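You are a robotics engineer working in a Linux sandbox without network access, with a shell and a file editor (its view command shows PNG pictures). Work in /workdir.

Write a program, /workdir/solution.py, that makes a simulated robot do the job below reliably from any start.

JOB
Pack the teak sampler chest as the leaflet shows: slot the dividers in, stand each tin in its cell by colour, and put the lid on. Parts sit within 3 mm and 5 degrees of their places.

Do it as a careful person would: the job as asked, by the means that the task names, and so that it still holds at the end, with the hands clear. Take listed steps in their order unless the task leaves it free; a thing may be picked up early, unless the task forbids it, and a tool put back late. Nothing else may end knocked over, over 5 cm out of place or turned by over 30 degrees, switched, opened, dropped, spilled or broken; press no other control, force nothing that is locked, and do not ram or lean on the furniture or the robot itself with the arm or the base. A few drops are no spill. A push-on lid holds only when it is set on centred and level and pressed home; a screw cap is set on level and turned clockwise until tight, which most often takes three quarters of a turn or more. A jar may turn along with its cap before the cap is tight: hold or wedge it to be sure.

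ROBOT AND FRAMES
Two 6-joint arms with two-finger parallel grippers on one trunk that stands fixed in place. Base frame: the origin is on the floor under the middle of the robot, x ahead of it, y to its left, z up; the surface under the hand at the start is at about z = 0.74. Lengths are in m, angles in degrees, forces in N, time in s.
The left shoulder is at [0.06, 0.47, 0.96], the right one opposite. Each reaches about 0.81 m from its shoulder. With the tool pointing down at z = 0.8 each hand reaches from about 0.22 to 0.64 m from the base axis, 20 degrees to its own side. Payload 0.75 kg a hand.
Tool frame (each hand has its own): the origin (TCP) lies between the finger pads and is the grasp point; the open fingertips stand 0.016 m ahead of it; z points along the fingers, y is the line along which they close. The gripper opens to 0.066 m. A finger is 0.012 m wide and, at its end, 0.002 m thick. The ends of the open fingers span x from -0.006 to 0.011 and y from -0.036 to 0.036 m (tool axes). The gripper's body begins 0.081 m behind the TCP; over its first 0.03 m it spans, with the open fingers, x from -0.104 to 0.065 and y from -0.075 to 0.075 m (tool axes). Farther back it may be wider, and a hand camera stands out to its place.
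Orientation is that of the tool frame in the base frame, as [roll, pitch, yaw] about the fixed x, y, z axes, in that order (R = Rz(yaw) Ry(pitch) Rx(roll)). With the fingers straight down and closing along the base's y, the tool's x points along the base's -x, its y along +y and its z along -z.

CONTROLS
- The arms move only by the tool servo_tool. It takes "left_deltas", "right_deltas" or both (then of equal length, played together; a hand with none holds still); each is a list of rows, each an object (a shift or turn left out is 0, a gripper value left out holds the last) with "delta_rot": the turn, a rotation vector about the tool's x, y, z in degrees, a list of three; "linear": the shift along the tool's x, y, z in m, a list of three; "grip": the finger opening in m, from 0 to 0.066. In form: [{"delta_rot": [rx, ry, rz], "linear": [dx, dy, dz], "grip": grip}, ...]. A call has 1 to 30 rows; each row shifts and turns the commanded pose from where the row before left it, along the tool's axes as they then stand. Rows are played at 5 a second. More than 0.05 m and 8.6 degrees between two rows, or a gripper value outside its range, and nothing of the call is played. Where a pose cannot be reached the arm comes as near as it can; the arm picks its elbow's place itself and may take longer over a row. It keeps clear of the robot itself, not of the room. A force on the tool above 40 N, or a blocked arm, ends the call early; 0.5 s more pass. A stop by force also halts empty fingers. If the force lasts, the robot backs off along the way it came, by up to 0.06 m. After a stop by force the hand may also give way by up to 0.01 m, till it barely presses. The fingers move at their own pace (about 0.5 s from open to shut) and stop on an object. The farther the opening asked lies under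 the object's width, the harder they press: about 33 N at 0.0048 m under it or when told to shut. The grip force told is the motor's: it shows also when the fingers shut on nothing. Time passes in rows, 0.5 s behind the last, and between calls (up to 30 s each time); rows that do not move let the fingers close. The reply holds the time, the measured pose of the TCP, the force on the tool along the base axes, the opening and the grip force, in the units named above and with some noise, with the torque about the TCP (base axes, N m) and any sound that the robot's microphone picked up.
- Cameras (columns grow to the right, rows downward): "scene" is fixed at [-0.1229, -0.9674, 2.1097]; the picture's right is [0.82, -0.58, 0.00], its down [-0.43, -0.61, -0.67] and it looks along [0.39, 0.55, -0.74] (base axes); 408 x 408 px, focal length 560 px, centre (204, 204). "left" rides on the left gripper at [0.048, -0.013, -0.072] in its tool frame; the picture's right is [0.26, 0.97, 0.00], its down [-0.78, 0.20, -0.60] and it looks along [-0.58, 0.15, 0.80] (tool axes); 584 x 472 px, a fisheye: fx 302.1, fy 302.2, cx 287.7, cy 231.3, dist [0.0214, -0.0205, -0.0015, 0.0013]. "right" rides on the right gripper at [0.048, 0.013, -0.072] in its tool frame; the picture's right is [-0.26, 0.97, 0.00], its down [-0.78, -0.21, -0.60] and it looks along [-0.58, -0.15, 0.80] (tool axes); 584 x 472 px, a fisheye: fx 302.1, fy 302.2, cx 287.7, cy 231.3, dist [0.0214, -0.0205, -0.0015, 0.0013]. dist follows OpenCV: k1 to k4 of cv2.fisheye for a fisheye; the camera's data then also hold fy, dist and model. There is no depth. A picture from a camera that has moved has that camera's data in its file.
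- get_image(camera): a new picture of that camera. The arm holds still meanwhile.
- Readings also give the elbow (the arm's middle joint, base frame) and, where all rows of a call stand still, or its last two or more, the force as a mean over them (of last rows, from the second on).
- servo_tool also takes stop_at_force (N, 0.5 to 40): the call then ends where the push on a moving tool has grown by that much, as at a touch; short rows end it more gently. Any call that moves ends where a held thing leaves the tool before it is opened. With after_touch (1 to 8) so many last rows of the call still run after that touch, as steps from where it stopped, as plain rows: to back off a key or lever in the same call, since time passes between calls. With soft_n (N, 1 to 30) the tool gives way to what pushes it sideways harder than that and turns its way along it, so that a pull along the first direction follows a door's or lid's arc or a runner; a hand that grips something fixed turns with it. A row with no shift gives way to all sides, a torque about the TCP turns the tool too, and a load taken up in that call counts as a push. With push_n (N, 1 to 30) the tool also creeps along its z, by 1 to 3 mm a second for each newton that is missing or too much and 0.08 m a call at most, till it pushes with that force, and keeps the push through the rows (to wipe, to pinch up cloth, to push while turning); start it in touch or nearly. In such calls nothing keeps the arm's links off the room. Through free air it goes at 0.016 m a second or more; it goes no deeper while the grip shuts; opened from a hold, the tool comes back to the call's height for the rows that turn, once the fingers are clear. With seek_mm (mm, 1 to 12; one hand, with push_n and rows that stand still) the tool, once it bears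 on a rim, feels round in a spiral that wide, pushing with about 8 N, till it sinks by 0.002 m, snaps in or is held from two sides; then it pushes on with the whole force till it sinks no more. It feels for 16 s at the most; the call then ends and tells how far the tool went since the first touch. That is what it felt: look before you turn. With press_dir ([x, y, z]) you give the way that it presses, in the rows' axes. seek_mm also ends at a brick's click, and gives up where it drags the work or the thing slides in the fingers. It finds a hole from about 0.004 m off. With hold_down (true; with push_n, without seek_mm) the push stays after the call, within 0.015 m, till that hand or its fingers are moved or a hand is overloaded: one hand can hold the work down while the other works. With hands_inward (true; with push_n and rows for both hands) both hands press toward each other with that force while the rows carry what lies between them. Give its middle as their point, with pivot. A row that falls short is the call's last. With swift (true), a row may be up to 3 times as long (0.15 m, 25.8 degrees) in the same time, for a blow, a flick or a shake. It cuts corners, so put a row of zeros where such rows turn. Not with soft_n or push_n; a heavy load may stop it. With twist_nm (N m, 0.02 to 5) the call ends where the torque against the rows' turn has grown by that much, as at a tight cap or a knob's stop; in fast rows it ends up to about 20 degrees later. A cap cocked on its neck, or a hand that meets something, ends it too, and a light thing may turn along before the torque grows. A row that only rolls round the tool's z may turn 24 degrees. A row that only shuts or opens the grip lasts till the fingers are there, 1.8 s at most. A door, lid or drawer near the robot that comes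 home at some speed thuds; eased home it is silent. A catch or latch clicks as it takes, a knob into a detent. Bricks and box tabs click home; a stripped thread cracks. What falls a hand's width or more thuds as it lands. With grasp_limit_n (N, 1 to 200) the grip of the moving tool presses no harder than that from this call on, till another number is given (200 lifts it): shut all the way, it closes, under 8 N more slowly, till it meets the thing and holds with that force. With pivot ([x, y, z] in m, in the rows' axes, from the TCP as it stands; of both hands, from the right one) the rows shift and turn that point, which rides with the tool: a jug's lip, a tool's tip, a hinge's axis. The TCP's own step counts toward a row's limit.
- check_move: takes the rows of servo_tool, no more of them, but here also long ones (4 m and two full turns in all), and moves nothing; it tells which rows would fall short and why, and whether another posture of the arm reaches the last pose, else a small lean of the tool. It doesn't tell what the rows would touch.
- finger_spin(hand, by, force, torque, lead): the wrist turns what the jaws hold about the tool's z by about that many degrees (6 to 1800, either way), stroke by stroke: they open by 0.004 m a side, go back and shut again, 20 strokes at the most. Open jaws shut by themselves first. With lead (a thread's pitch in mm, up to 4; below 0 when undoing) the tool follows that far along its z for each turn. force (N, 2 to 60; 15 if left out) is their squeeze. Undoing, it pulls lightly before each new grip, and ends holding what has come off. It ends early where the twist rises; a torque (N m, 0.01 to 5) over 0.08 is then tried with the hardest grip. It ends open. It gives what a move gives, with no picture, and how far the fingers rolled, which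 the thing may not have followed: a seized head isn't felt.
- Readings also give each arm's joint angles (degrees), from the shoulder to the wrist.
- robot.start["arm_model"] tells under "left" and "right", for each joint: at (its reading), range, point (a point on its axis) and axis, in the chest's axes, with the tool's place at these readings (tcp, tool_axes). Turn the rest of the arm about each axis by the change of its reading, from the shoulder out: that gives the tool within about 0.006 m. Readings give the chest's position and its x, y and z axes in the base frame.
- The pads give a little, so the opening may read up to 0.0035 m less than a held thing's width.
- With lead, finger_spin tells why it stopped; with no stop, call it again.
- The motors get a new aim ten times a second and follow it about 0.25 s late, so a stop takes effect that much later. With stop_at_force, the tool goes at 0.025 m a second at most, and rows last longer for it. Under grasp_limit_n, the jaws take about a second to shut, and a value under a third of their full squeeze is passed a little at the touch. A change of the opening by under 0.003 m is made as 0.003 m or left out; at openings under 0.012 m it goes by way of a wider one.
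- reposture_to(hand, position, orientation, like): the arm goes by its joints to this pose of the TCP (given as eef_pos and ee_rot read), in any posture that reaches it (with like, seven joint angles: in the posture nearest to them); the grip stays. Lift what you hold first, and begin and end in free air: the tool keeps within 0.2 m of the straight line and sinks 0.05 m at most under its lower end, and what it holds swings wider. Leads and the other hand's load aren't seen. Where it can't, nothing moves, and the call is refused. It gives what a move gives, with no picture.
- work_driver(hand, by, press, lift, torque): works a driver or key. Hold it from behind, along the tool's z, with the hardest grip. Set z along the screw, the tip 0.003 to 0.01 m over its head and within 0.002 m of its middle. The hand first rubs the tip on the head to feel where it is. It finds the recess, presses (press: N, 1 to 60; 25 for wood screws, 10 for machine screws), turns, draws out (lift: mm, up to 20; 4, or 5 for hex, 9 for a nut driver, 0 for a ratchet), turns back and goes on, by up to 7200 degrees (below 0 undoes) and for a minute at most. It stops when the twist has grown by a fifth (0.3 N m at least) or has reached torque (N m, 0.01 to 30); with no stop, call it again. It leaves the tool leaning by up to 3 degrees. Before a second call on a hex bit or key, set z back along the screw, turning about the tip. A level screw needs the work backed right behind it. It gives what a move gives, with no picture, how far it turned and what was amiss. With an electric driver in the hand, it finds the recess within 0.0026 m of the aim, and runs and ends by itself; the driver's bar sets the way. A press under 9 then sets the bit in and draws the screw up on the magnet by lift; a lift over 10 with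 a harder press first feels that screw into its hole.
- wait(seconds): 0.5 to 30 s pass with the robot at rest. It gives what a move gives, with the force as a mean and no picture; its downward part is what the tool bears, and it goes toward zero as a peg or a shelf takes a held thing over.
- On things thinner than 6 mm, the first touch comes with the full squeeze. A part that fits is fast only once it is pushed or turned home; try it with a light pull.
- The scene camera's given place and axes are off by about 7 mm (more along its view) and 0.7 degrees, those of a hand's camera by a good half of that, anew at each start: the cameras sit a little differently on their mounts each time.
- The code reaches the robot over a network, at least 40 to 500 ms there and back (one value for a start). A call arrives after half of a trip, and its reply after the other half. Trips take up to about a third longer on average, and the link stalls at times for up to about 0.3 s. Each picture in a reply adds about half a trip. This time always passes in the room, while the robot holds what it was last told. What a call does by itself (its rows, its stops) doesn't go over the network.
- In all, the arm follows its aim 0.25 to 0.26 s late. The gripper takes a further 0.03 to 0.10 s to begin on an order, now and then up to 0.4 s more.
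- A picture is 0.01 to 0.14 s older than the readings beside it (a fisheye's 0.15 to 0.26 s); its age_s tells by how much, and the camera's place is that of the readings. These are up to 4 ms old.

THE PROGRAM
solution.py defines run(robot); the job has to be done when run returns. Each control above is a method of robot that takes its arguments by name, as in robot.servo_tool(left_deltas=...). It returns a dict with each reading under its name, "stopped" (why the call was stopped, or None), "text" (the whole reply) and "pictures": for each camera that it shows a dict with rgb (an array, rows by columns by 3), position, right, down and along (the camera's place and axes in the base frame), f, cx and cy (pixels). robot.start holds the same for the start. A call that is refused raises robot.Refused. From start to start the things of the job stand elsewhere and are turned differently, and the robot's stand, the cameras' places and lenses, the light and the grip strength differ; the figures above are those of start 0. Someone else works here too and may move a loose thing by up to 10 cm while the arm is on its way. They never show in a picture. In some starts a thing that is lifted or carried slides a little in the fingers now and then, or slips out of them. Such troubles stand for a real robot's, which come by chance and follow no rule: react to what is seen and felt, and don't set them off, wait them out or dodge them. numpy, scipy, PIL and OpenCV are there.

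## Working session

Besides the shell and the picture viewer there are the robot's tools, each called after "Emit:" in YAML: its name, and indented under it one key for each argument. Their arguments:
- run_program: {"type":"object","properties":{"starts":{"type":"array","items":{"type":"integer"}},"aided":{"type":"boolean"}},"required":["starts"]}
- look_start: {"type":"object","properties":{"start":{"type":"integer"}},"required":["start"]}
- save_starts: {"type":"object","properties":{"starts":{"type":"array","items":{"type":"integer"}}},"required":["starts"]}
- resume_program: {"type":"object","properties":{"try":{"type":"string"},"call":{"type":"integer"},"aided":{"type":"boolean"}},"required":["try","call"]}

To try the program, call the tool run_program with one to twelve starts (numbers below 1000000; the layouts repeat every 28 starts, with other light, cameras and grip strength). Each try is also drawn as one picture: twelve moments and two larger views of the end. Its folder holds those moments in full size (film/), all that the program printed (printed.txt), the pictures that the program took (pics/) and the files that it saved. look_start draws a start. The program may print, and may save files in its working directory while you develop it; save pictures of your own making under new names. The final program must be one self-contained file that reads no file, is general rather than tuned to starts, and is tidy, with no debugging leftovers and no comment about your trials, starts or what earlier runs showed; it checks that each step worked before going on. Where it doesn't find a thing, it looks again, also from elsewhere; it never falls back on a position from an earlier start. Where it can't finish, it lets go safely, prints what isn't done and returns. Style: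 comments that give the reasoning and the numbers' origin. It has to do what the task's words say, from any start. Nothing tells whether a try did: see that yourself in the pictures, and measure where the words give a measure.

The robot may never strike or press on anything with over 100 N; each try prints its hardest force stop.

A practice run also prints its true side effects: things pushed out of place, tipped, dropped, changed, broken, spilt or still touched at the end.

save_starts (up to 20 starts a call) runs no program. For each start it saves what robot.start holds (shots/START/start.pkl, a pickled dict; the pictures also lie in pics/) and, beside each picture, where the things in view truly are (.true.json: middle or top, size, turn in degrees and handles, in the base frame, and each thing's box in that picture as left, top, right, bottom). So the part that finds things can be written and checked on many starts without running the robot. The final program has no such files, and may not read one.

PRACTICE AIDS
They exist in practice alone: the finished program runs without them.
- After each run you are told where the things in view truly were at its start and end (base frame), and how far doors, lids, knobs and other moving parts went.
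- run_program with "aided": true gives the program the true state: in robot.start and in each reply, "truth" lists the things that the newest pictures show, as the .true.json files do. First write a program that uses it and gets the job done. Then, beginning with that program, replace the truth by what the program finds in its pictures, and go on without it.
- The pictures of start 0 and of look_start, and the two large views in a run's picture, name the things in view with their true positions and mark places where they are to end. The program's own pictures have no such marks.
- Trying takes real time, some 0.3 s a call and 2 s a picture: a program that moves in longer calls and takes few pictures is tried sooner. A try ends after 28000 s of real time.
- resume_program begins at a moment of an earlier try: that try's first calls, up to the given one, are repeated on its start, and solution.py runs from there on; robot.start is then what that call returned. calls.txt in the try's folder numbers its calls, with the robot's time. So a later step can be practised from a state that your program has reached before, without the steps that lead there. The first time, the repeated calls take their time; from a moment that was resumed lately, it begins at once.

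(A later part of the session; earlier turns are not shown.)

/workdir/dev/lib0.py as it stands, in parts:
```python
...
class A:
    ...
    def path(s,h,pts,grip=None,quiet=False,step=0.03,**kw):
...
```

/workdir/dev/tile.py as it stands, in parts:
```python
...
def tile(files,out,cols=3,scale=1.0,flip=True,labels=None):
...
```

Emit:
run_program:
  starts: [0,2,6,9,13,20]
  aided: true

```text
start 0: the program ran to its end; ended at 182 s after 144 calls; force stops 0; side effects: chest lid is still touched; chest lid does not stay where it was left; picture: runs/007_start0/film.png
truly, at the start (base frame, m): teak chest middle [0.548, -0.022, 0.764], turned 7.0 degrees; long divider middle [0.587, 0.192, 0.76], turned 1.0 degrees; short divider middle [0.586, 0.232, 0.76], turned 1.0 degrees; short divider middle [0.588, 0.152, 0.76], turned 1.0 degrees; ginger tin middle [0.592, -0.311, 0.773], turned -50.0 degrees; smoked tin middle [0.52, -0.397, 0.773], turned -84.0 degrees; rosella tin middle [0.584, -0.233, 0.773], turned -67.0 degrees; oolong tin middle [0.512, -0.319, 0.773], turned -101.0 degrees; jasmine tin middle [0.6, -0.388, 0.773], turned -33.0 degrees; pandan tin middle [0.504, -0.242, 0.773], turned -118.0 degrees; teak lid middle [0.584, 0.333, 0.775], turned 1.0 degrees; tin tray middle [0.552, -0.315, 0.746], turned -84.0 degrees; woodwork tray middle [0.586, 0.267, 0.747], turned -89.0 degrees
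truly, at the end (base frame, m): teak chest middle [0.328, -0.009, 0.764], turned 88.0 degrees; long divider middle [0.584, 0.183, 0.76], turned 1.0 degrees; short divider middle [0.587, 0.222, 0.76], turned 1.0 degrees; short divider middle [0.589, 0.142, 0.76], turned 1.0 degrees; ginger tin middle [0.592, -0.311, 0.773], turned -50.0 degrees; smoked tin middle [0.52, -0.397, 0.773], turned -84.0 degrees; rosella tin middle [0.584, -0.233, 0.773], turned -67.0 degrees; oolong tin middle [0.512, -0.319, 0.773], turned -101.0 degrees; jasmine tin middle [0.6, -0.388, 0.773], turned -33.0 degrees; pandan tin middle [0.504, -0.242, 0.773], turned -118.0 degrees; teak lid middle [0.318, -0.022, 0.833], turned -92.0 degrees; tin tray middle [0.552, -0.315, 0.746], turned -84.0 degrees; woodwork tray middle [0.586, 0.258, 0.747], turned -89.0 degrees
.25  7.02 -0.09  0.26  0.3 ]  0.0657 ["right hand out of reach, approached as far as the arm can: row 1 (row 1: the arm would meet the robot's body; short by 0.022 m and 0.0 degrees)"]
l [ 0.328 -0.009  0.86 ] err [-6.7  0.8 -1.9] [-0.49 -0.35  1.03 -0.22 -0.08  0.16]  0.0028 
l [0.587 0.192 0.84 ] err [-2.1 -7.8  5.6] [-0.52  0.48 -2.02 -0.7   1.16  0.06]  0.0028 
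l [0.587 0.192 0.785] err [-8.2 -4.5 -5.4] [-0.55 -0.55  2.15 -0.63 -0.69 -0.15]  0.0028 
l [0.587 0.192 0.785] err [-6.1 -5.8 -1.2] [-0.51 -0.19  0.63 -0.79  0.17  0.5 ]  0.0298 
l [0.587 0.192 0.87 ] err [ -6.2  -5.2 -16.9] [-0.46  0.81  1.65 -0.78 -0.83  0.13]  0.0298 
l [0.524 0.324 0.93 ] err [ -9.2  -1.4 -12.1] [-0.17  0.38  1.77 -0.78 -0.09  1.01]  0.0658 
l [0.584 0.324 0.87 ] err [-3.1 -4.8  0.9] [-0.26 -0.4   0.57 -0.87 -0.1   1.03]  0.0658 
l [0.584 0.324 0.83 ] err [-4.7 -4.4 -3.5] [-0.24  0.05  0.63 -0.97  0.    0.86]  0.0658 
l [0.584 0.324 0.808] err [-5.7 -4.3 -3.5] [-0.26 -0.13  0.98 -0.99 -0.17  0.89]  0.0658 
l [0.584 0.324 0.808] err [-3.5 -4.5 -2.1] [-0.28  0.34 -0.23 -0.81  0.7   0.31]  0.0199 
l [0.584 0.324 0.89 ] err [ -3.9  -4.1 -11. ] [-0.21  1.2  -0.06 -0.87  0.38  0.33]  0.0199 
{'name': 'teak lid', 'centre': [0.586, 0.317, 0.85], 'size': [0.182, 0.128, 0.062], 'yaw': 2.0, 'tilt': 1, 'foot_top_z': [0.817, 0.882]}
l [ 0.328 -0.009  0.89 ] err [-7.8 -0.9  3.3] [-0.7  -0.84  0.91 -0.17  0.03  0.23]  0.0199 
l [ 0.328 -0.009  0.865] err [-7.4  2.  -0.7] [-0.48 -0.85  1.73 -0.28 -0.36  0.28]  0.0199 
{'name': 'teak lid', 'centre': [0.318, -0.022, 0.833], 'size': [0.182, 0.128, 0.062], 'yaw': -92.0, 'tilt': 2, 'foot_top_z': [0.799, 0.868]} {'name': 'teak chest', 'centre': [0.328, -0.009, 0.764], 'size': [0.182, 0.128, 0.048], 'yaw': 88.0, 'tilt': 0, 'foot_top_z': [0.74, 0.788]}
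180.0 time: 182.0
left_eef_pos: [0.3207, -0.007, 0.8636]
left_ee_rot: [-179.4, -0.3, 87.3]
left_contact_force: [0.5, 0.2, 0.4]
left_ft_torque: [0.23, 0.04, 0.01]
left_grip_width: 0.0199
left_grasp_force: 33.1
left_joint angles: [61.2, 44.7, 0.0, 58.5, 0.3, 77.5, -31.6]
left_elbow: [0.182, 0.248, 1.1319]
right_eef_pos: [0.2953, -0.3509, 0.8905]
right_ee_rot: [-179.0, -1.5, -179.6]
right_contact_force: [1.2, 0.7, -5.2]
right_ft_torque: [0.08, -0.16, 0.04]
right_grip_width: 0.0657
right_grasp_force: 0.1
right_joint angles: [27.0, -6.3, 0.0, 131.9, -0.2, 56.3, 26.6]
right_elbow: [0.083, -0.4581, 1.265]
chest position: [-0.0, -0.0001, 0.96]
chest axes: [[1.0, 0.0, 0.0], [0.0, 1.0, 0.0], [0.0, 0.0, 1.0]]

start 2: the program ran to its end; ended at 193 s after 144 calls; force stops 0; side effects: chest lid is still touched; chest lid does not stay where it was left; picture: runs/007_start2/film.png
truly, at the start (base frame, m): teak chest middle [0.57, 0.0, 0.764], turned 125.0 degrees; long divider middle [0.552, 0.255, 0.76], turned 1.0 degrees; short divider middle [0.551, 0.295, 0.76], turned 1.0 degrees; short divider middle [0.552, 0.215, 0.76], turned 1.0 degrees; ginger tin middle [0.578, -0.267, 0.773], turned -63.0 degrees; smoked tin middle [0.489, -0.335, 0.773], turned -97.0 degrees; rosella tin middle [0.587, -0.19, 0.773], turned -80.0 degrees; oolong tin middle [0.498, -0.258, 0.773], turned -114.0 degrees; jasmine tin middle [0.569, -0.345, 0.773], turned -46.0 degrees; pandan tin middle [0.507, -0.18, 0.773], turned -131.0 degrees; teak lid middle [0.549, 0.396, 0.775], turned 1.0 degrees; tin tray middle [0.538, -0.263, 0.746], turned -97.0 degrees; woodwork tray middle [0.55, 0.33, 0.747], turned -89.0 degrees
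truly, at the end (base frame, m): teak chest middle [0.326, -0.004, 0.764], turned 85.0 degrees; long divider middle [0.556, 0.276, 0.752], turned -1.0 degrees; short divider middle [0.545, 0.299, 0.76], turned -1.0 degrees; short divider middle [0.544, 0.219, 0.76], turned -1.0 degrees; ginger tin middle [0.578, -0.267, 0.773], turned -63.0 degrees; smoked tin middle [0.489, -0.335, 0.773], turned -97.0 degrees; rosella tin middle [0.587, -0.19, 0.773], turned -80.0 degrees; oolong tin middle [0.498, -0.258, 0.773], turned -114.0 degrees; jasmine tin middle [0.569, -0.345, 0.773], turned -46.0 degrees; pandan tin middle [0.507, -0.18, 0.773], turned -131.0 degrees; teak lid middle [0.329, -0.008, 0.837], turned -96.0 degrees; tin tray middle [0.538, -0.263, 0.746], turned -97.0 degrees; woodwork tray middle [0.546, 0.334, 0.747], turned -91.0 degrees
9.01  6.91 -0.24  0.62  0.1 ]  0.0658 ["right hand out of reach, approached as far as the arm can: row 1 (row 1: the arm would meet the robot's body; short by 0.022 m and 0.0 degrees)"]
l [ 0.326 -0.004  0.86 ] err [-2.4  2.8  3.1] [-0.01 -0.85  0.97 -0.2   0.13 -0.06]  0.0029 
l [0.552 0.255 0.84 ] err [-10.    4.1  -3. ] [ 0.33 -1.85  4.09 -0.99 -1.89  0.36]  0.0029 
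l [0.552 0.255 0.785] err [ 0.  -1.9  9.6] [ 0.2  -1.73  1.39 -1.14 -1.02  0.3 ]  0.0029 
l [0.552 0.255 0.785] err [-4.4 -0.7  5.3] [ 0.12 -1.61  2.05 -1.11 -0.91  0.1 ]  0.0299 
l [0.552 0.255 0.87 ] err [-9.4  3.5 -0.2] [ 0.36 -1.89  3.53 -1.14 -1.15  0.25]  0.0299 
l [0.487 0.4   0.93 ] err [-10.3   4.9  -3.5] [ 1.12 -1.53  3.04 -1.55 -1.18  1.65]  0.0659 
l [0.547 0.4   0.87 ] err [-5.3  1.2  1. ] [ 0.66 -1.21  1.93 -1.61 -0.89  0.87]  0.0659 
l [0.547 0.4   0.83 ] err [-8.9 -0.9 -0.7] [ 0.26 -1.3   2.56 -1.41 -1.01  0.52]  0.0659 
l [0.547 0.4   0.808] err [-4.8 -1.7  4.6] [ 0.24 -1.44  1.72 -1.47 -0.63  0.49]  0.0659 
l [0.547 0.4   0.808] err [-5.9 -1.9  4.1] [ 0.21 -1.4   1.74 -1.51 -0.41  0.48]  0.021 
l [0.547 0.4   0.89 ] err [-6.6 -0.7 -4.5] [ 0.41 -0.11  1.12 -1.54  0.22  0.69]  0.0206 
{'name': 'teak lid', 'centre': [0.545, 0.4, 0.849], 'size': [0.182, 0.128, 0.062], 'yaw': -2.0, 'tilt': 2, 'foot_top_z': [0.815, 0.883]}
l [ 0.326 -0.004  0.89 ] err [-6.4  3.5  6.3] [-0.38 -2.11  2.63 -0.09 -0.83 -0.47]  0.0206 
l [ 0.326 -0.004  0.865] err [-2.2 -2.9 12. ] [-0.3  -1.56  0.55 -0.15 -0.46 -0.17]  0.0206 
{'name': 'teak lid', 'centre': [0.329, -0.009, 0.837], 'size': [0.182, 0.128, 0.062], 'yaw': -96.0, 'tilt': 2, 'foot_top_z': [0.804, 0.871]} {'name': 'teak chest', 'centre': [0.326, -0.004, 0.764], 'size': [0.182, 0.128, 0.048], 'yaw': 85.0, 'tilt': 0, 'foot_top_z': [0.74, 0.788]}
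190.8 time: 193.2
left_eef_pos: [0.3239, -0.0064, 0.8761]
left_ee_rot: [179.4, 1.2, 84.9]
left_contact_force: [0.7, -1.2, 0.5]
left_ft_torque: [0.18, 0.11, 0.03]
left_grip_width: 0.0206
left_grasp_force: 31.0
left_joint angles: [61.0, 42.7, 0.0, 59.8, 0.1, 76.3, -34.2]
left_elbow: [0.1799, 0.2541, 1.14]
right_eef_pos: [0.2943, -0.3517, 0.8899]
right_ee_rot: [-179.0, -1.8, -179.7]
right_contact_force: [0.8, 0.7, -5.9]
right_ft_torque: [0.07, -0.13, -0.01]
right_grip_width: 0.0658
right_grasp_force: 0.1
right_joint angles: [26.9, -6.3, 0.0, 132.0, -0.1, 56.4, 26.6]
right_elbow: [0.0831, -0.4579, 1.2651]
chest position: [-0.0, -0.0001, 0.96]
chest axes: [[1.0, 0.0, 0.0], [0.0, 1.0, 0.0], [0.0, 0.0, 1.0]]

start 6: the program ran to its end; ended at 188 s after 144 calls; force stops 0; side effects: chest lid is still touched; chest lid does not stay where it was left; picture: runs/007_start6/film.png
truly, at the start (base frame, m): teak chest middle [0.539, 0.076, 0.764], turned 12.0 degrees; long divider middle [0.554, 0.306, 0.76], turned 9.0 degrees; short divider middle [0.547, 0.345, 0.76], turned 9.0 degrees; short divider middle [0.56, 0.266, 0.76], turned 9.0 degrees; ginger tin middle [0.584, -0.18, 0.773], turned -58.0 degrees; smoked tin middle [0.501, -0.255, 0.773], turned -92.0 degrees; rosella tin middle [0.587, -0.102, 0.773], turned -75.0 degrees; oolong tin middle [0.504, -0.177, 0.773], turned -109.0 degrees; jasmine tin middle [0.581, -0.258, 0.773], turned -41.0 degrees; pandan tin middle [0.507, -0.099, 0.773], turned -126.0 degrees; teak lid middle [0.53, 0.445, 0.775], turned 9.0 degrees; tin tray middle [0.544, -0.179, 0.746], turned -92.0 degrees; woodwork tray middle [0.541, 0.38, 0.747], turned -81.0 degrees
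truly, at the end (base frame, m): teak chest middle [0.327, 0.001, 0.764], turned 94.0 degrees; long divider middle [0.563, 0.3, 0.77], turned 12.0 degrees; short divider middle [0.547, 0.344, 0.76], turned 11.0 degrees; short divider middle [0.562, 0.267, 0.76], turned 11.0 degrees; ginger tin middle [0.584, -0.18, 0.773], turned -58.0 degrees; smoked tin middle [0.501, -0.255, 0.773], turned -92.0 degrees; rosella tin middle [0.587, -0.102, 0.773], turned -75.0 degrees; oolong tin middle [0.504, -0.177, 0.773], turned -109.0 degrees; jasmine tin middle [0.581, -0.258, 0.773], turned -41.0 degrees; pandan tin middle [0.507, -0.099, 0.773], turned -126.0 degrees; teak lid middle [0.323, -0.002, 0.834], turned -87.0 degrees; tin tray middle [0.544, -0.179, 0.746], turned -92.0 degrees
.8] [ 0.55 -9.31  7.48  0.03  0.13  0.92]  0.0656 ["right hand out of reach, approached as far as the arm can: row 1 (row 1: the arm would meet the robot's body; short by 0.023 m and 0.0 degrees)"]
l [0.327 0.001 0.86 ] err [-2.1  2.6 -0.6] [-0.04 -0.44  0.94 -0.05 -0.14 -0.03]  0.0027 
l [0.554 0.306 0.84 ] err [-5.1 -0.1 10.8] [ 0.17 -2.53  2.47 -1.   -0.98  0.34]  0.0027 
l [0.554 0.306 0.785] err [ 1.9 -4.1  5.4] [-0.01 -0.78  0.39 -1.05 -0.87  0.3 ]  0.0027 
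l [0.554 0.306 0.785] err [-0.9 -3.8  4.2] [-0.   -0.66  0.39 -1.26 -0.2   0.39]  0.0297 
l [0.554 0.306 0.87 ] err [-4.6 -1.6 -3.8] [ 0.11  0.09  0.62 -1.18  0.18  0.35]  0.0297 
l [0.468 0.444 0.93 ] err [-3.9  0.8 -4.3] [ 0.68 -0.2   1.18 -1.3  -0.66  1.36]  0.0659 
l [0.528 0.444 0.87 ] err [-1.6 -2.4 -0.2] [ 0.21 -0.55  0.99 -1.35 -0.95  0.89]  0.0659 
l [0.528 0.444 0.83 ] err [-4.3 -2.8 -2.6] [ 0.14 -0.3   1.13 -1.39 -0.6   0.85]  0.0659 
l [0.528 0.444 0.808] err [-0.7 -3.   1. ] [ 0.17 -0.36  0.46 -1.52 -0.41  0.91]  0.0659 
l [0.528 0.444 0.808] err [-1.3 -3.6  0.5] [ 0.04 -0.21  0.29 -1.37 -0.05  0.79]  0.0213 
l [0.528 0.444 0.89 ] err [-4.2 -0.6 -6.7] [ 0.36  0.35  0.8  -1.15 -0.18  0.48]  0.0213 
{'name': 'teak lid', 'centre': [0.524, 0.443, 0.85], 'size': [0.182, 0.128, 0.062], 'yaw': 11.0, 'tilt': 1, 'foot_top_z': [0.818, 0.883]}
l [0.327 0.001 0.89 ] err [-4.2  1.8  2.8] [-0.23 -1.15  1.55 -0.18 -0.54 -0.2 ]  0.0213 
l [0.327 0.001 0.865] err [-2.3  2.4  0.8] [-0.04 -1.03  1.74 -0.13 -0.99  0.1 ]  0.0213 
{'name': 'teak lid', 'centre': [0.323, -0.002, 0.835], 'size': [0.182, 0.128, 0.062], 'yaw': -87.0, 'tilt': 3, 'foot_top_z': [0.798, 0.872]} {'name': 'teak chest', 'centre': [0.327, 0.001, 0.764], 'size': [0.182, 0.128, 0.048], 'yaw': 94.0, 'tilt': 0, 'foot_top_z': [0.74, 0.788]}
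185.2 time: 187.5
left_eef_pos: [0.3244, 0.0042, 0.8647]
left_ee_rot: [-180.0, 0.2, 93.9]
left_contact_force: [1.6, -1.4, 0.4]
left_ft_torque: [0.18, 0.03, 0.01]
left_grip_width: 0.0213
left_grasp_force: 33.2
left_joint angles: [60.4, 42.2, 0.0, 62.8, 0.1, 74.9, -25.8]
left_elbow: [0.1811, 0.2569, 1.142]
right_eef_pos: [0.2997, -0.3493, 0.8933]
right_ee_rot: [-179.6, -1.1, -179.9]
right_contact_force: [6.3, 4.1, -2.1]
right_ft_torque: [0.08, -0.23, -0.02]
right_grip_width: 0.0656
right_grasp_force: 0.1
right_joint angles: [26.7, -6.2, 0.0, 131.2, 0.2, 56.3, 26.4]
right_elbow: [0.084, -0.4583, 1.2651]
chest position: [0.0001, 0.0001, 0.9601]
chest axes: [[1.0, 0.0, 0.0], [0.0, 1.0, 0.0], [0.0, 0.0, 1.0]]

start 9: the program ran to its end; ended at 179 s after 144 calls; force stops 0; side effects: chest lid is still touched; chest lid does not stay where it was left; picture: runs/007_start9/film.png
truly, at the start (base frame, m): teak chest middle [0.524, -0.016, 0.764], turned 22.0 degrees; long divider middle [0.57, 0.207, 0.76], turned 6.0 degrees; short divider middle [0.565, 0.247, 0.76], turned 6.0 degrees; short divider middle [0.574, 0.167, 0.76], turned 6.0 degrees; ginger tin middle [0.582, -0.269, 0.773], turned -46.0 degrees; smoked tin middle [0.517, -0.36, 0.773], turned -80.0 degrees; rosella tin middle [0.569, -0.193, 0.773], turned -63.0 degrees; oolong tin middle [0.504, -0.283, 0.773], turned -97.0 degrees; jasmine tin middle [0.596, -0.346, 0.773], turned -29.0 degrees; pandan tin middle [0.49, -0.206, 0.773], turned -114.0 degrees; teak lid middle [0.555, 0.347, 0.775], turned 6.0 degrees; tin tray middle [0.543, -0.276, 0.746], turned -80.0 degrees; woodwork tray middle [0.562, 0.281, 0.747], turned -84.0 degrees
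truly, at the end (base frame, m): teak chest middle [0.33, 0.014, 0.764], turned 90.0 degrees; long divider middle [0.571, 0.208, 0.76], turned 6.0 degrees; short divider middle [0.565, 0.247, 0.76], turned 6.0 degrees; short divider middle [0.574, 0.167, 0.76], turned 6.0 degrees; ginger tin middle [0.582, -0.269, 0.773], turned -46.0 degrees; smoked tin middle [0.517, -0.36, 0.773], turned -80.0 degrees; rosella tin middle [0.569, -0.193, 0.773], turned -63.0 degrees; oolong tin middle [0.504, -0.283, 0.773], turned -97.0 degrees; jasmine tin middle [0.596, -0.346, 0.773], turned -29.0 degrees; pandan tin middle [0.49, -0.206, 0.773], turned -114.0 degrees; teak lid middle [0.326, 0.011, 0.834], turned -90.0 degrees; tin tray middle [0.543, -0.276, 0.746], turned -80.0 degrees; woodwork tray middle [0.562, 0.282, 0.747], turned -84.0 degrees
21.8] [ 0.6  -9.4   8.03  0.32  0.48 -0.52]  0.0659 ["right hand out of reach, approached as far as the arm can: row 1 (row 1: the arm would meet the robot's body; short by 0.025 m and 1.0 degrees)"]
l [0.33  0.014 0.86 ] err [-2.3  1.3  2.4] [-0.08 -0.59  0.6  -0.18  0.09 -0.23]  0.0029 
l [0.57  0.207 0.84 ] err [-4.2 -1.8  3.8] [ 0.01 -1.23  1.65 -1.04 -0.5   0.08]  0.0029 
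l [0.57  0.207 0.785] err [-5.4 -1.   2.2] [ 0.01 -1.39  2.33 -1.05 -0.88  0.02]  0.0029 
l [0.57  0.207 0.785] err [-4.1 -1.8  3.3] [-0.02 -1.13  1.6  -0.99 -0.49  0.16]  0.0298 
l [0.57  0.207 0.87 ] err [-6.2  0.1 -3.5] [ 0.06 -0.71  2.05 -0.97 -0.42 -0.05]  0.0298 
l [0.494 0.347 0.93 ] err [-6.5  2.5 -3.5] [ 0.6  -0.74  1.87 -1.22 -0.61  1.27]  0.0659 
l [0.554 0.347 0.87 ] err [-3.3 -0.7  1. ] [ 0.33 -1.13  1.83 -1.34 -1.35  1.09]  0.0659 
l [0.554 0.347 0.83 ] err [-7.5 -2.2 -2.7] [ 0.04 -0.9   2.25 -1.38 -1.16  0.54]  0.0659 
l [0.554 0.347 0.808] err [-2.9 -3.5  1.8] [ 0.04 -0.89  1.32 -1.46 -1.    0.73]  0.0659 
l [0.554 0.347 0.808] err [-4.5 -2.8  2. ] [ 0.1  -0.76  1.03 -1.5  -0.11  0.79]  0.0208 
l [0.554 0.347 0.89 ] err [-6.3 -2.2 -6.5] [ 0.14  0.11  1.12 -1.45 -0.03  0.44]  0.0208 
{'name': 'teak lid', 'centre': [0.551, 0.345, 0.849], 'size': [0.182, 0.128, 0.062], 'yaw': 6.0, 'tilt': 1, 'foot_top_z': [0.817, 0.881]}
l [0.33  0.014 0.89 ] err [-5.   1.4  7. ] [-0.22 -1.37  1.1  -0.47  0.08 -0.02]  0.0198 
l [0.33  0.014 0.865] err [-3.5  3.1  2.8] [ 0.04 -1.37  1.95 -0.54 -0.86  0.19]  0.0198 
{'name': 'teak lid', 'centre': [0.326, 0.011, 0.834], 'size': [0.182, 0.128, 0.062], 'yaw': -90.0, 'tilt': 3, 'foot_top_z': [0.798, 0.871]} {'name': 'teak chest', 'centre': [0.33, 0.014, 0.764], 'size': [0.182, 0.128, 0.048], 'yaw': 90.0, 'tilt': 0, 'foot_top_z': [0.74, 0.788]}
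176.8 time: 178.9
left_eef_pos: [0.3262, 0.0173, 0.867]
left_ee_rot: [-179.7, 0.4, 90.0]
left_contact_force: [-0.1, -0.9, 1.2]
left_ft_torque: [0.13, 0.06, -0.04]
left_grip_width: 0.0198
left_grasp_force: 31.1
left_joint angles: [59.3, 39.6, 0.0, 67.1, 0.5, 73.1, -30.8]
left_elbow: [0.181, 0.2661, 1.153]
right_eef_pos: [0.2985, -0.3488, 0.893]
right_ee_rot: [-179.4, -1.2, -179.9]
right_contact_force: [7.0, 4.4, -3.0]
right_ft_torque: [0.06, -0.08, -0.06]
right_grip_width: 0.0659
right_grasp_force: 0.0
right_joint angles: [26.9, -6.2, 0.0, 131.2, 0.0, 56.4, 26.7]
right_elbow: [0.0841, -0.4581, 1.2649]
chest position: [0.0001, 0.0002, 0.9601]
chest axes: [[1.0, 0.0, 0.0], [0.0, 1.0, 0.0], [0.0, 0.0, 1.0]]

start 13: the program ran to its end; ended at 174 s after 144 calls; force stops 0; side effects: chest lid is still touched; chest lid does not stay where it was left; picture: runs/007_start13/film.png
truly, at the start (base frame, m): teak chest middle [0.569, 0.023, 0.764], turned -113.0 degrees; long divider middle [0.544, 0.23, 0.76], turned -7.0 degrees; short divider middle [0.549, 0.27, 0.76], turned -7.0 degrees; short divider middle [0.539, 0.191, 0.76], turned -7.0 degrees; ginger tin middle [0.587, -0.262, 0.773], turned -70.0 degrees; smoked tin middle [0.49, -0.318, 0.773], turned -104.0 degrees; rosella tin middle [0.606, -0.186, 0.773], turned -87.0 degrees; oolong tin middle [0.51, -0.242, 0.773], turned -121.0 degrees; jasmine tin middle [0.568, -0.338, 0.773], turned -53.0 degrees; pandan tin middle [0.529, -0.167, 0.773], turned -138.0 degrees; teak lid middle [0.561, 0.37, 0.775], turned -7.0 degrees; woodwork tray middle [0.553, 0.305, 0.747], turned -97.0 degrees; tin tray middle [0.548, -0.252, 0.746], turned -104.0 degrees; chest leaflet middle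 [0.817, 0.073, 0.873], turned -89.0 degrees
truly, at the end (base frame, m): teak chest middle [0.316, -0.013, 0.764], turned -93.0 degrees; long divider middle [0.542, 0.222, 0.76], turned -8.0 degrees; short divider middle [0.546, 0.262, 0.76], turned -8.0 degrees; short divider middle [0.535, 0.182, 0.76], turned -8.0 degrees; ginger tin middle [0.587, -0.262, 0.773], turned -70.0 degrees; smoked tin middle [0.49, -0.318, 0.773], turned -104.0 degrees; rosella tin middle [0.606, -0.186, 0.773], turned -87.0 degrees; oolong tin middle [0.51, -0.242, 0.773], turned -121.0 degrees; jasmine tin middle [0.568, -0.338, 0.773], turned -53.0 degrees; pandan tin middle [0.529, -0.167, 0.773], turned -138.0 degrees; teak lid middle [0.301, -0.022, 0.833], turned -93.0 degrees; tin tray middle [0.548, -0.252, 0.746], turned -104.0 degrees; woodwork tray middle [0.552, 0.298, 0.747], turned -98.0 degrees
  0.46   1.29  -1.45]  0.0658 ["right hand out of reach, approached as far as the arm can: row 1 (row 1: the arm would meet the robot's body; short by 0.026 m and 0.0 degrees)"]
l [ 0.316 -0.013  0.86 ] err [-12.1   0.7  -6.7] [-0.98  0.26  0.84 -0.33  0.49  0.29]  0.0029 
l [0.544 0.23  0.84 ] err [-7.1 -4.2  9.5] [-0.56 -2.05  1.95 -0.5  -0.38  1.09]  0.0029 
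l [0.544 0.23  0.785] err [-9.2 -3.3 -4.4] [-0.6  -0.31  1.54 -0.46 -0.32  0.7 ]  0.0029 
l [0.544 0.23  0.785] err [-6.  -5.6 -0.5] [-0.63  0.1  -0.09 -0.56  0.87  0.7 ]  0.0299 
l [0.544 0.23  0.87 ] err [-7.7 -4.1 -9.4] [-0.58  0.81  0.37 -0.5   0.56  0.64]  0.0299 
l [0.5   0.361 0.93 ] err [-4.1 -5.2 -7.2] [-0.54  0.8   0.18 -0.54  0.38  1.31]  0.066 
l [0.56  0.361 0.87 ] err [-0.6 -8.5 -1.2] [-0.74  0.47 -0.6  -0.54  0.3   1.12]  0.066 
l [0.56  0.361 0.83 ] err [-7.2 -6.6 -5.1] [-0.76  0.1   0.89 -0.41  0.09  0.71]  0.066 
l [0.56  0.361 0.808] err [-3.8 -7.9 -3.8] [-0.82  0.5  -0.14 -0.4   0.42  0.36]  0.066 
l [0.56  0.361 0.808] err [-3.9 -7.1 -4.1] [-0.73  0.48 -0.04 -0.4   0.33  0.54]  0.0211 
l [0.56  0.361 0.89 ] err [ -3.1  -6.5 -12.5] [-0.61  2.18 -1.38 -0.48  1.57  0.51]  0.0211 
{'name': 'teak lid', 'centre': [0.559, 0.352, 0.849], 'size': [0.182, 0.128, 0.062], 'yaw': -8.0, 'tilt': 0, 'foot_top_z': [0.817, 0.881]}
l [ 0.316 -0.013  0.89 ] err [-12.4   1.6  -1.6] [-0.92 -1.22  2.55 -0.44 -0.71  0.95]  0.0211 
l [ 0.316 -0.013  0.865] err [-11.7  -0.1  -1. ] [-0.96 -0.95  1.97 -0.38 -0.67  0.73]  0.0211 
{'name': 'teak lid', 'centre': [0.301, -0.023, 0.834], 'size': [0.182, 0.128, 0.062], 'yaw': -93.0, 'tilt': 0, 'foot_top_z': [0.802, 0.865]} {'name': 'teak chest', 'centre': [0.316, -0.013, 0.764], 'size': [0.182, 0.128, 0.048], 'yaw': -93.0, 'tilt': 0, 'foot_top_z': [0.74, 0.788]}
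172.0 time: 174.0
left_eef_pos: [0.3044, -0.0127, 0.8631]
left_ee_rot: [-179.4, -0.2, 85.4]
left_contact_force: [-0.1, -1.5, 0.8]
left_ft_torque: [0.17, 0.08, -0.04]
left_grip_width: 0.0211
left_grasp_force: 30.3
left_joint angles: [63.0, 44.0, 0.0, 59.8, 0.4, 76.7, -31.7]
left_elbow: [0.174, 0.246, 1.1339]
right_eef_pos: [0.2946, -0.3514, 0.8899]
right_ee_rot: [-179.3, -1.9, -179.6]
right_contact_force: [0.8, 0.2, -5.7]
right_ft_torque: [0.15, -0.19, -0.03]
right_grip_width: 0.0658
right_grasp_force: 0.0
right_joint angles: [26.7, -6.2, 0.0, 132.0, 0.2, 56.3, 26.1]
right_elbow: [0.0841, -0.4581, 1.2654]
chest position: [0.0001, -0.0, 0.96]
chest axes: [[1.0, 0.0, 0.0], [0.0, 1.0, 0.0], [0.0, 0.0, 1.0]]

start 20: the program ran to its end; ended at 180 s after 144 calls; force stops 0; side effects: chest lid is still touched; picture: runs/007_start20/film.png
truly, at the start (base frame, m): teak chest middle [0.527, 0.079, 0.764], turned -176.0 degrees; long divider middle [0.553, 0.292, 0.76], turned 16.0 degrees; short divider middle [0.542, 0.331, 0.76], turned 16.0 degrees; short divider middle [0.564, 0.253, 0.76], turned 16.0 degrees; ginger tin middle [0.577, -0.213, 0.773], turned -64.0 degrees; smoked tin middle [0.488, -0.28, 0.773], turned -98.0 degrees; rosella tin middle [0.587, -0.136, 0.773], turned -81.0 degrees; oolong tin middle [0.498, -0.203, 0.773], turned -115.0 degrees; jasmine tin middle [0.567, -0.291, 0.773], turned -47.0 degrees; pandan tin middle [0.508, -0.125, 0.773], turned -132.0 degrees; teak lid middle [0.515, 0.428, 0.775], turned 16.0 degrees; tin tray middle [0.538, -0.208, 0.746], turned -98.0 degrees
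truly, at the end (base frame, m): teak chest middle [0.333, -0.006, 0.764], turned 91.0 degrees; long divider middle [0.551, 0.289, 0.76], turned 16.0 degrees; short divider middle [0.542, 0.326, 0.76], turned 16.0 degrees; short divider middle [0.564, 0.249, 0.76], turned 16.0 degrees; ginger tin middle [0.577, -0.213, 0.773], turned -64.0 degrees; smoked tin middle [0.488, -0.28, 0.773], turned -98.0 degrees; rosella tin middle [0.587, -0.136, 0.773], turned -81.0 degrees; oolong tin middle [0.498, -0.203, 0.773], turned -115.0 degrees; jasmine tin middle [0.567, -0.291, 0.773], turned -47.0 degrees; pandan tin middle [0.508, -0.125, 0.773], turned -132.0 degrees; teak lid middle [0.328, -0.01, 0.818], turned -92.0 degrees; tin tray middle [0.538, -0.208, 0.746], turned -98.0 degrees; woodwork tray middle [0.532, 0.362, 0.747], turned -74.0 degrees
  7.44  0.1   0.28  0.73]  0.0659 ["right hand out of reach, approached as far as the arm can: row 1 (row 1: the arm would meet the robot's body; short by 0.023 m and 0.0 degrees)"]
l [ 0.333 -0.006  0.86 ] err [-4.3  1.2  0.3] [-0.17 -0.21  0.35 -0.43  0.55 -0.08]  0.0029 
l [0.553 0.292 0.84 ] err [-4.4 -4.3  9.9] [-0.31 -1.62  1.   -0.84  0.18  0.38]  0.0029 
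l [0.553 0.292 0.785] err [-4.1 -2.8  8.6] [-0.16 -1.51  1.12 -0.84  0.22  0.32]  0.0029 
l [0.553 0.292 0.785] err [-1.8 -4.3  3.1] [-0.17 -0.45  0.22 -1.    0.09  0.28]  0.0299 
l [0.553 0.292 0.87 ] err [-3.7 -3.1 -2.1] [-0.13  0.64 -0.74 -0.89  1.45  0.21]  0.0299 
l [0.454 0.424 0.93 ] err [-1.2 -3.7 -1. ] [-0.16  0.27 -0.17 -0.83  0.44  0.65]  0.0659 
l [0.514 0.424 0.87 ] err [-0.9 -4.5  3.3] [-0.26 -0.4  -0.02 -0.8   0.34  0.59]  0.0659 
l [0.514 0.424 0.83 ] err [-5.8 -3.3 -0.7] [-0.13 -0.44  0.95 -0.95  0.13  0.77]  0.0659 
l [0.514 0.424 0.808] err [-1.1 -3.7  3.6] [-0.14 -0.5   0.09 -0.93  0.42  0.49]  0.0659 
l [0.514 0.424 0.808] err [-0.5 -4.1  3.5] [-0.2  -0.44  0.   -0.88  0.35  0.4 ]  0.0212 
l [0.514 0.424 0.89 ] err [-2.7 -2.4 -2.4] [ 0.02  0.62 -0.51 -0.86  1.29  0.44]  0.0212 
{'name': 'teak lid', 'centre': [0.513, 0.422, 0.851], 'size': [0.182, 0.128, 0.062], 'yaw': 17.0, 'tilt': 1, 'foot_top_z': [0.819, 0.883]}
l [ 0.333 -0.006  0.89 ] err [-3.9 -0.8  5.1] [-0.25 -0.22 -0.58 -0.39  1.13  0.5 ]  0.0209 
l [ 0.333 -0.006  0.865] err [-6.3  2.5  0.3] [-0.26 -0.9   1.63 -0.53 -0.21  0.16]  0.0209 
{'name': 'teak lid', 'centre': [0.328, -0.01, 0.818], 'size': [0.182, 0.128, 0.062], 'yaw': -92.0, 'tilt': 3, 'foot_top_z': [0.782, 0.854]} {'name': 'teak chest', 'centre': [0.333, -0.006, 0.764], 'size': [0.182, 0.128, 0.048], 'yaw': 91.0, 'tilt': 0, 'foot_top_z': [0.74, 0.788]}
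178.0 time: 179.9
left_eef_pos: [0.3267, -0.0035, 0.8653]
left_ee_rot: [-179.3, -0.2, 90.7]
left_contact_force: [-0.9, -1.8, 5.0]
left_ft_torque: [0.03, -0.11, 0.03]
left_grip_width: 0.0209
left_grasp_force: 33.1
left_joint angles: [60.4, 44.5, 0.0, 58.4, 0.5, 77.6, -29.1]
left_elbow: [0.1849, 0.25, 1.132]
right_eef_pos: [0.2942, -0.3511, 0.8901]
right_ee_rot: [-179.1, -1.9, -179.8]
right_contact_force: [-1.5, 0.0, -5.1]
right_ft_torque: [0.15, -0.16, -0.02]
right_grip_width: 0.0659
right_grasp_force: 0.0
right_joint angles: [26.9, -6.3, 0.0, 132.0, 0.1, 56.4, 26.6]
right_elbow: [0.0831, -0.458, 1.2649]
chest position: [-0.0001, 0.0, 0.96]
chest axes: [[1.0, 0.0, 0.0001], [0.0, 1.0, 0.0], [-0.0001, 0.0, 1.0]]
```

```bash
cd /workdir; cat > dev/logs.py <<'E'
import pickle,cv2,numpy as np
def load(run):
    """list of pictures with their context, and the raw log"""
    log=pickle.load(open(f'/workdir/runs/{run}/log.pkl','rb'));out=[];last=log[0][2];tag='';truth={}
    for i,(n,kw,r) in enumerate(log):
        if n=='note':
            if kw['name']=='tag': tag=kw['tag']
            continue
        if 'time' in r and 'left_eef_pos' in r: last=r
        if n=='get_image':
            c=kw['camera'];p=dict(r['pictures'][c]);p['rgb']=cv2.imdecode(p['rgb'],1)
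            out.append(dict(h=c,tag=tag,last=last,raw=p,all=r.get('truth',[]),truth={t['name']:t for t in r.get('truth',[])},i=i))
    return out,log
E
cat > dev/v1.py <<'E'
import sys;sys.path.insert(0,'/workdir/dev')
from logs import *;from tile import tile
P,_=load(sys.argv[1]);idx=eval(sys.argv[2])
if idx and isinstance(idx[0],str): idx=[i for i,p in enumerate(P) if p['tag'] in idx]
tile([P[i]['raw']['rgb'][...,::-1].copy() for i in idx],'/workdir/out/t.png',int(sys.argv[3]),float(sys.argv[4]),labels=[f"{i} {P[i]['h']} {P[i]['tag']}" for i in idx])
E
python3 dev/v1.py 007_start9 "['divs','div_held','div_over','div_obs','lid_over','lid_obs','lid_held']" 3 1; grep -h "reach" runs/007_start9/printed.txt | cut -c1-260; grep -A1 -h "^grasp" runs/007*/printed.txt | grep grasp; grep -h "teak chest" runs/007*/printed.txt | grep -v lid | cut -c22-50,80-150
```

```text
l [0.16  0.184 0.83 ] err [ 47.6 -45.1  10.4] [ 3.4   4.03 -8.5   3.76 -2.03  0.81]  0.0659 ["left hand out of reach, approached as far as the arm can: row 5 (row 5: the arm would meet the robot's body; short by 0.034 m and 3.0 degrees)"]
r [ 0.16  -0.156  0.83 ] err [54.7 46.9 11.4] [-3.97  4.24 -9.18 -4.54 -2.13 -0.13]  0.0659 ["right hand out of reach, approached as far as the arm can: row 5 (row 5: the arm would meet the robot's body; short by 0.033 m and 3.0 degrees)"]
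r [ 0.146 -0.17   0.83 ] err [  4.8 -15.6  22.4] [-1.9  -5.77  2.22  0.38  2.75 -3.06]  0.0659 ["right hand out of reach, approached as far as the arm can: row 4 (row 4: the arm would meet the robot's body; short by 0.024 m and 0.0 degrees)"]
r [ 0.167 -0.149  0.83 ] err [-16.2 -36.   21.8] [ 0.6  -9.4   8.03  0.32  0.48 -0.52]  0.0659 ["right hand out of reach, approached as far as the arm can: row 1 (row 1: the arm would meet the robot's body; short by 0.025 m and 1.0 degrees)"]
grasp 10.48425732915635 right [-85.   0.  40.] [ 127.28 -127.28   -0.  ]
grasp 28.72444868546443 left [-85.   0.  40.] [-116.4   116.4    20.53]
grasp 30.61138852175414 left [ 0. 58. 40.] [-173.87    0.     46.59]
grasp 1.986937482948548 left [  0. -58.  40.] [180.  -0.   0.]
grasp 2.392012413498497 left [ 0. 58. 40.] [  0. 180.   0.]
grasp 10.962738172681638 right [  0. -58.  40.] [  0. 170.   0.]
, 'centre': [0.542, -0.031, 0 0.048], 'yaw': 5.0, 'tilt': 5, 'foot_top_z': [0.739, 0.804]}
, 'centre': [0.326, -0.012, 0 0.048], 'yaw': 88.0, 'tilt': 5, 'foot_top_z': [0.747, 0.815]}
, 'centre': [0.328, -0.009, 0 0.048], 'yaw': 88.0, 'tilt': 0, 'foot_top_z': [0.74, 0.788]}
, 'centre': [0.556, 0.019, 0..048], 'yaw': -114.0, 'tilt': 4, 'foot_top_z': [0.739, 0.8]}
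, 'centre': [0.314, -0.004, 0 0.048], 'yaw': -92.0, 'tilt': 2, 'foot_top_z': [0.75, 0.806]}
, 'centre': [0.316, -0.013, 0 0.048], 'yaw': -93.0, 'tilt': 0, 'foot_top_z': [0.74, 0.788]}
, 'centre': [0.562, 0.004, 0.0.048], 'yaw': 123.0, 'tilt': 3, 'foot_top_z': [0.74, 0.795]}
, 'centre': [0.32, 0.006, 0.7.048], 'yaw': 85.0, 'tilt': 1, 'foot_top_z': [0.753, 0.803]}
, 'centre': [0.326, -0.004, 0 0.048], 'yaw': 85.0, 'tilt': 0, 'foot_top_z': [0.74, 0.788]}
, 'centre': [0.525, 0.079, 0.0.048], 'yaw': -175.0, 'tilt': 4, 'foot_top_z': [0.747, 0.806]}
, 'centre': [0.332, -0.006, 0 0.048], 'yaw': 91.0, 'tilt': 6, 'foot_top_z': [0.747, 0.819]}
, 'centre': [0.333, -0.006, 0 0.048], 'yaw': 91.0, 'tilt': 0, 'foot_top_z': [0.74, 0.788]}
, 'centre': [0.536, 0.079, 0.0.048], 'yaw': 15.0, 'tilt': 1, 'foot_top_z': [0.751, 0.804]}
, 'centre': [0.327, 0.0, 0.79048], 'yaw': 93.0, 'tilt': 1, 'foot_top_z': [0.769, 0.821]}
, 'centre': [0.327, 0.001, 0.0.048], 'yaw': 94.0, 'tilt': 0, 'foot_top_z': [0.74, 0.788]}
, 'centre': [0.515, -0.013, 0 0.048], 'yaw': 22.0, 'tilt': 0, 'foot_top_z': [0.74, 0.788]}
, 'centre': [0.328, 0.014, 0..048], 'yaw': 90.0, 'tilt': 6, 'foot_top_z': [0.739, 0.8]}
, 'centre': [0.33, 0.014, 0.7.048], 'yaw': 90.0, 'tilt': 0, 'foot_top_z': [0.74, 0.788]}
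```

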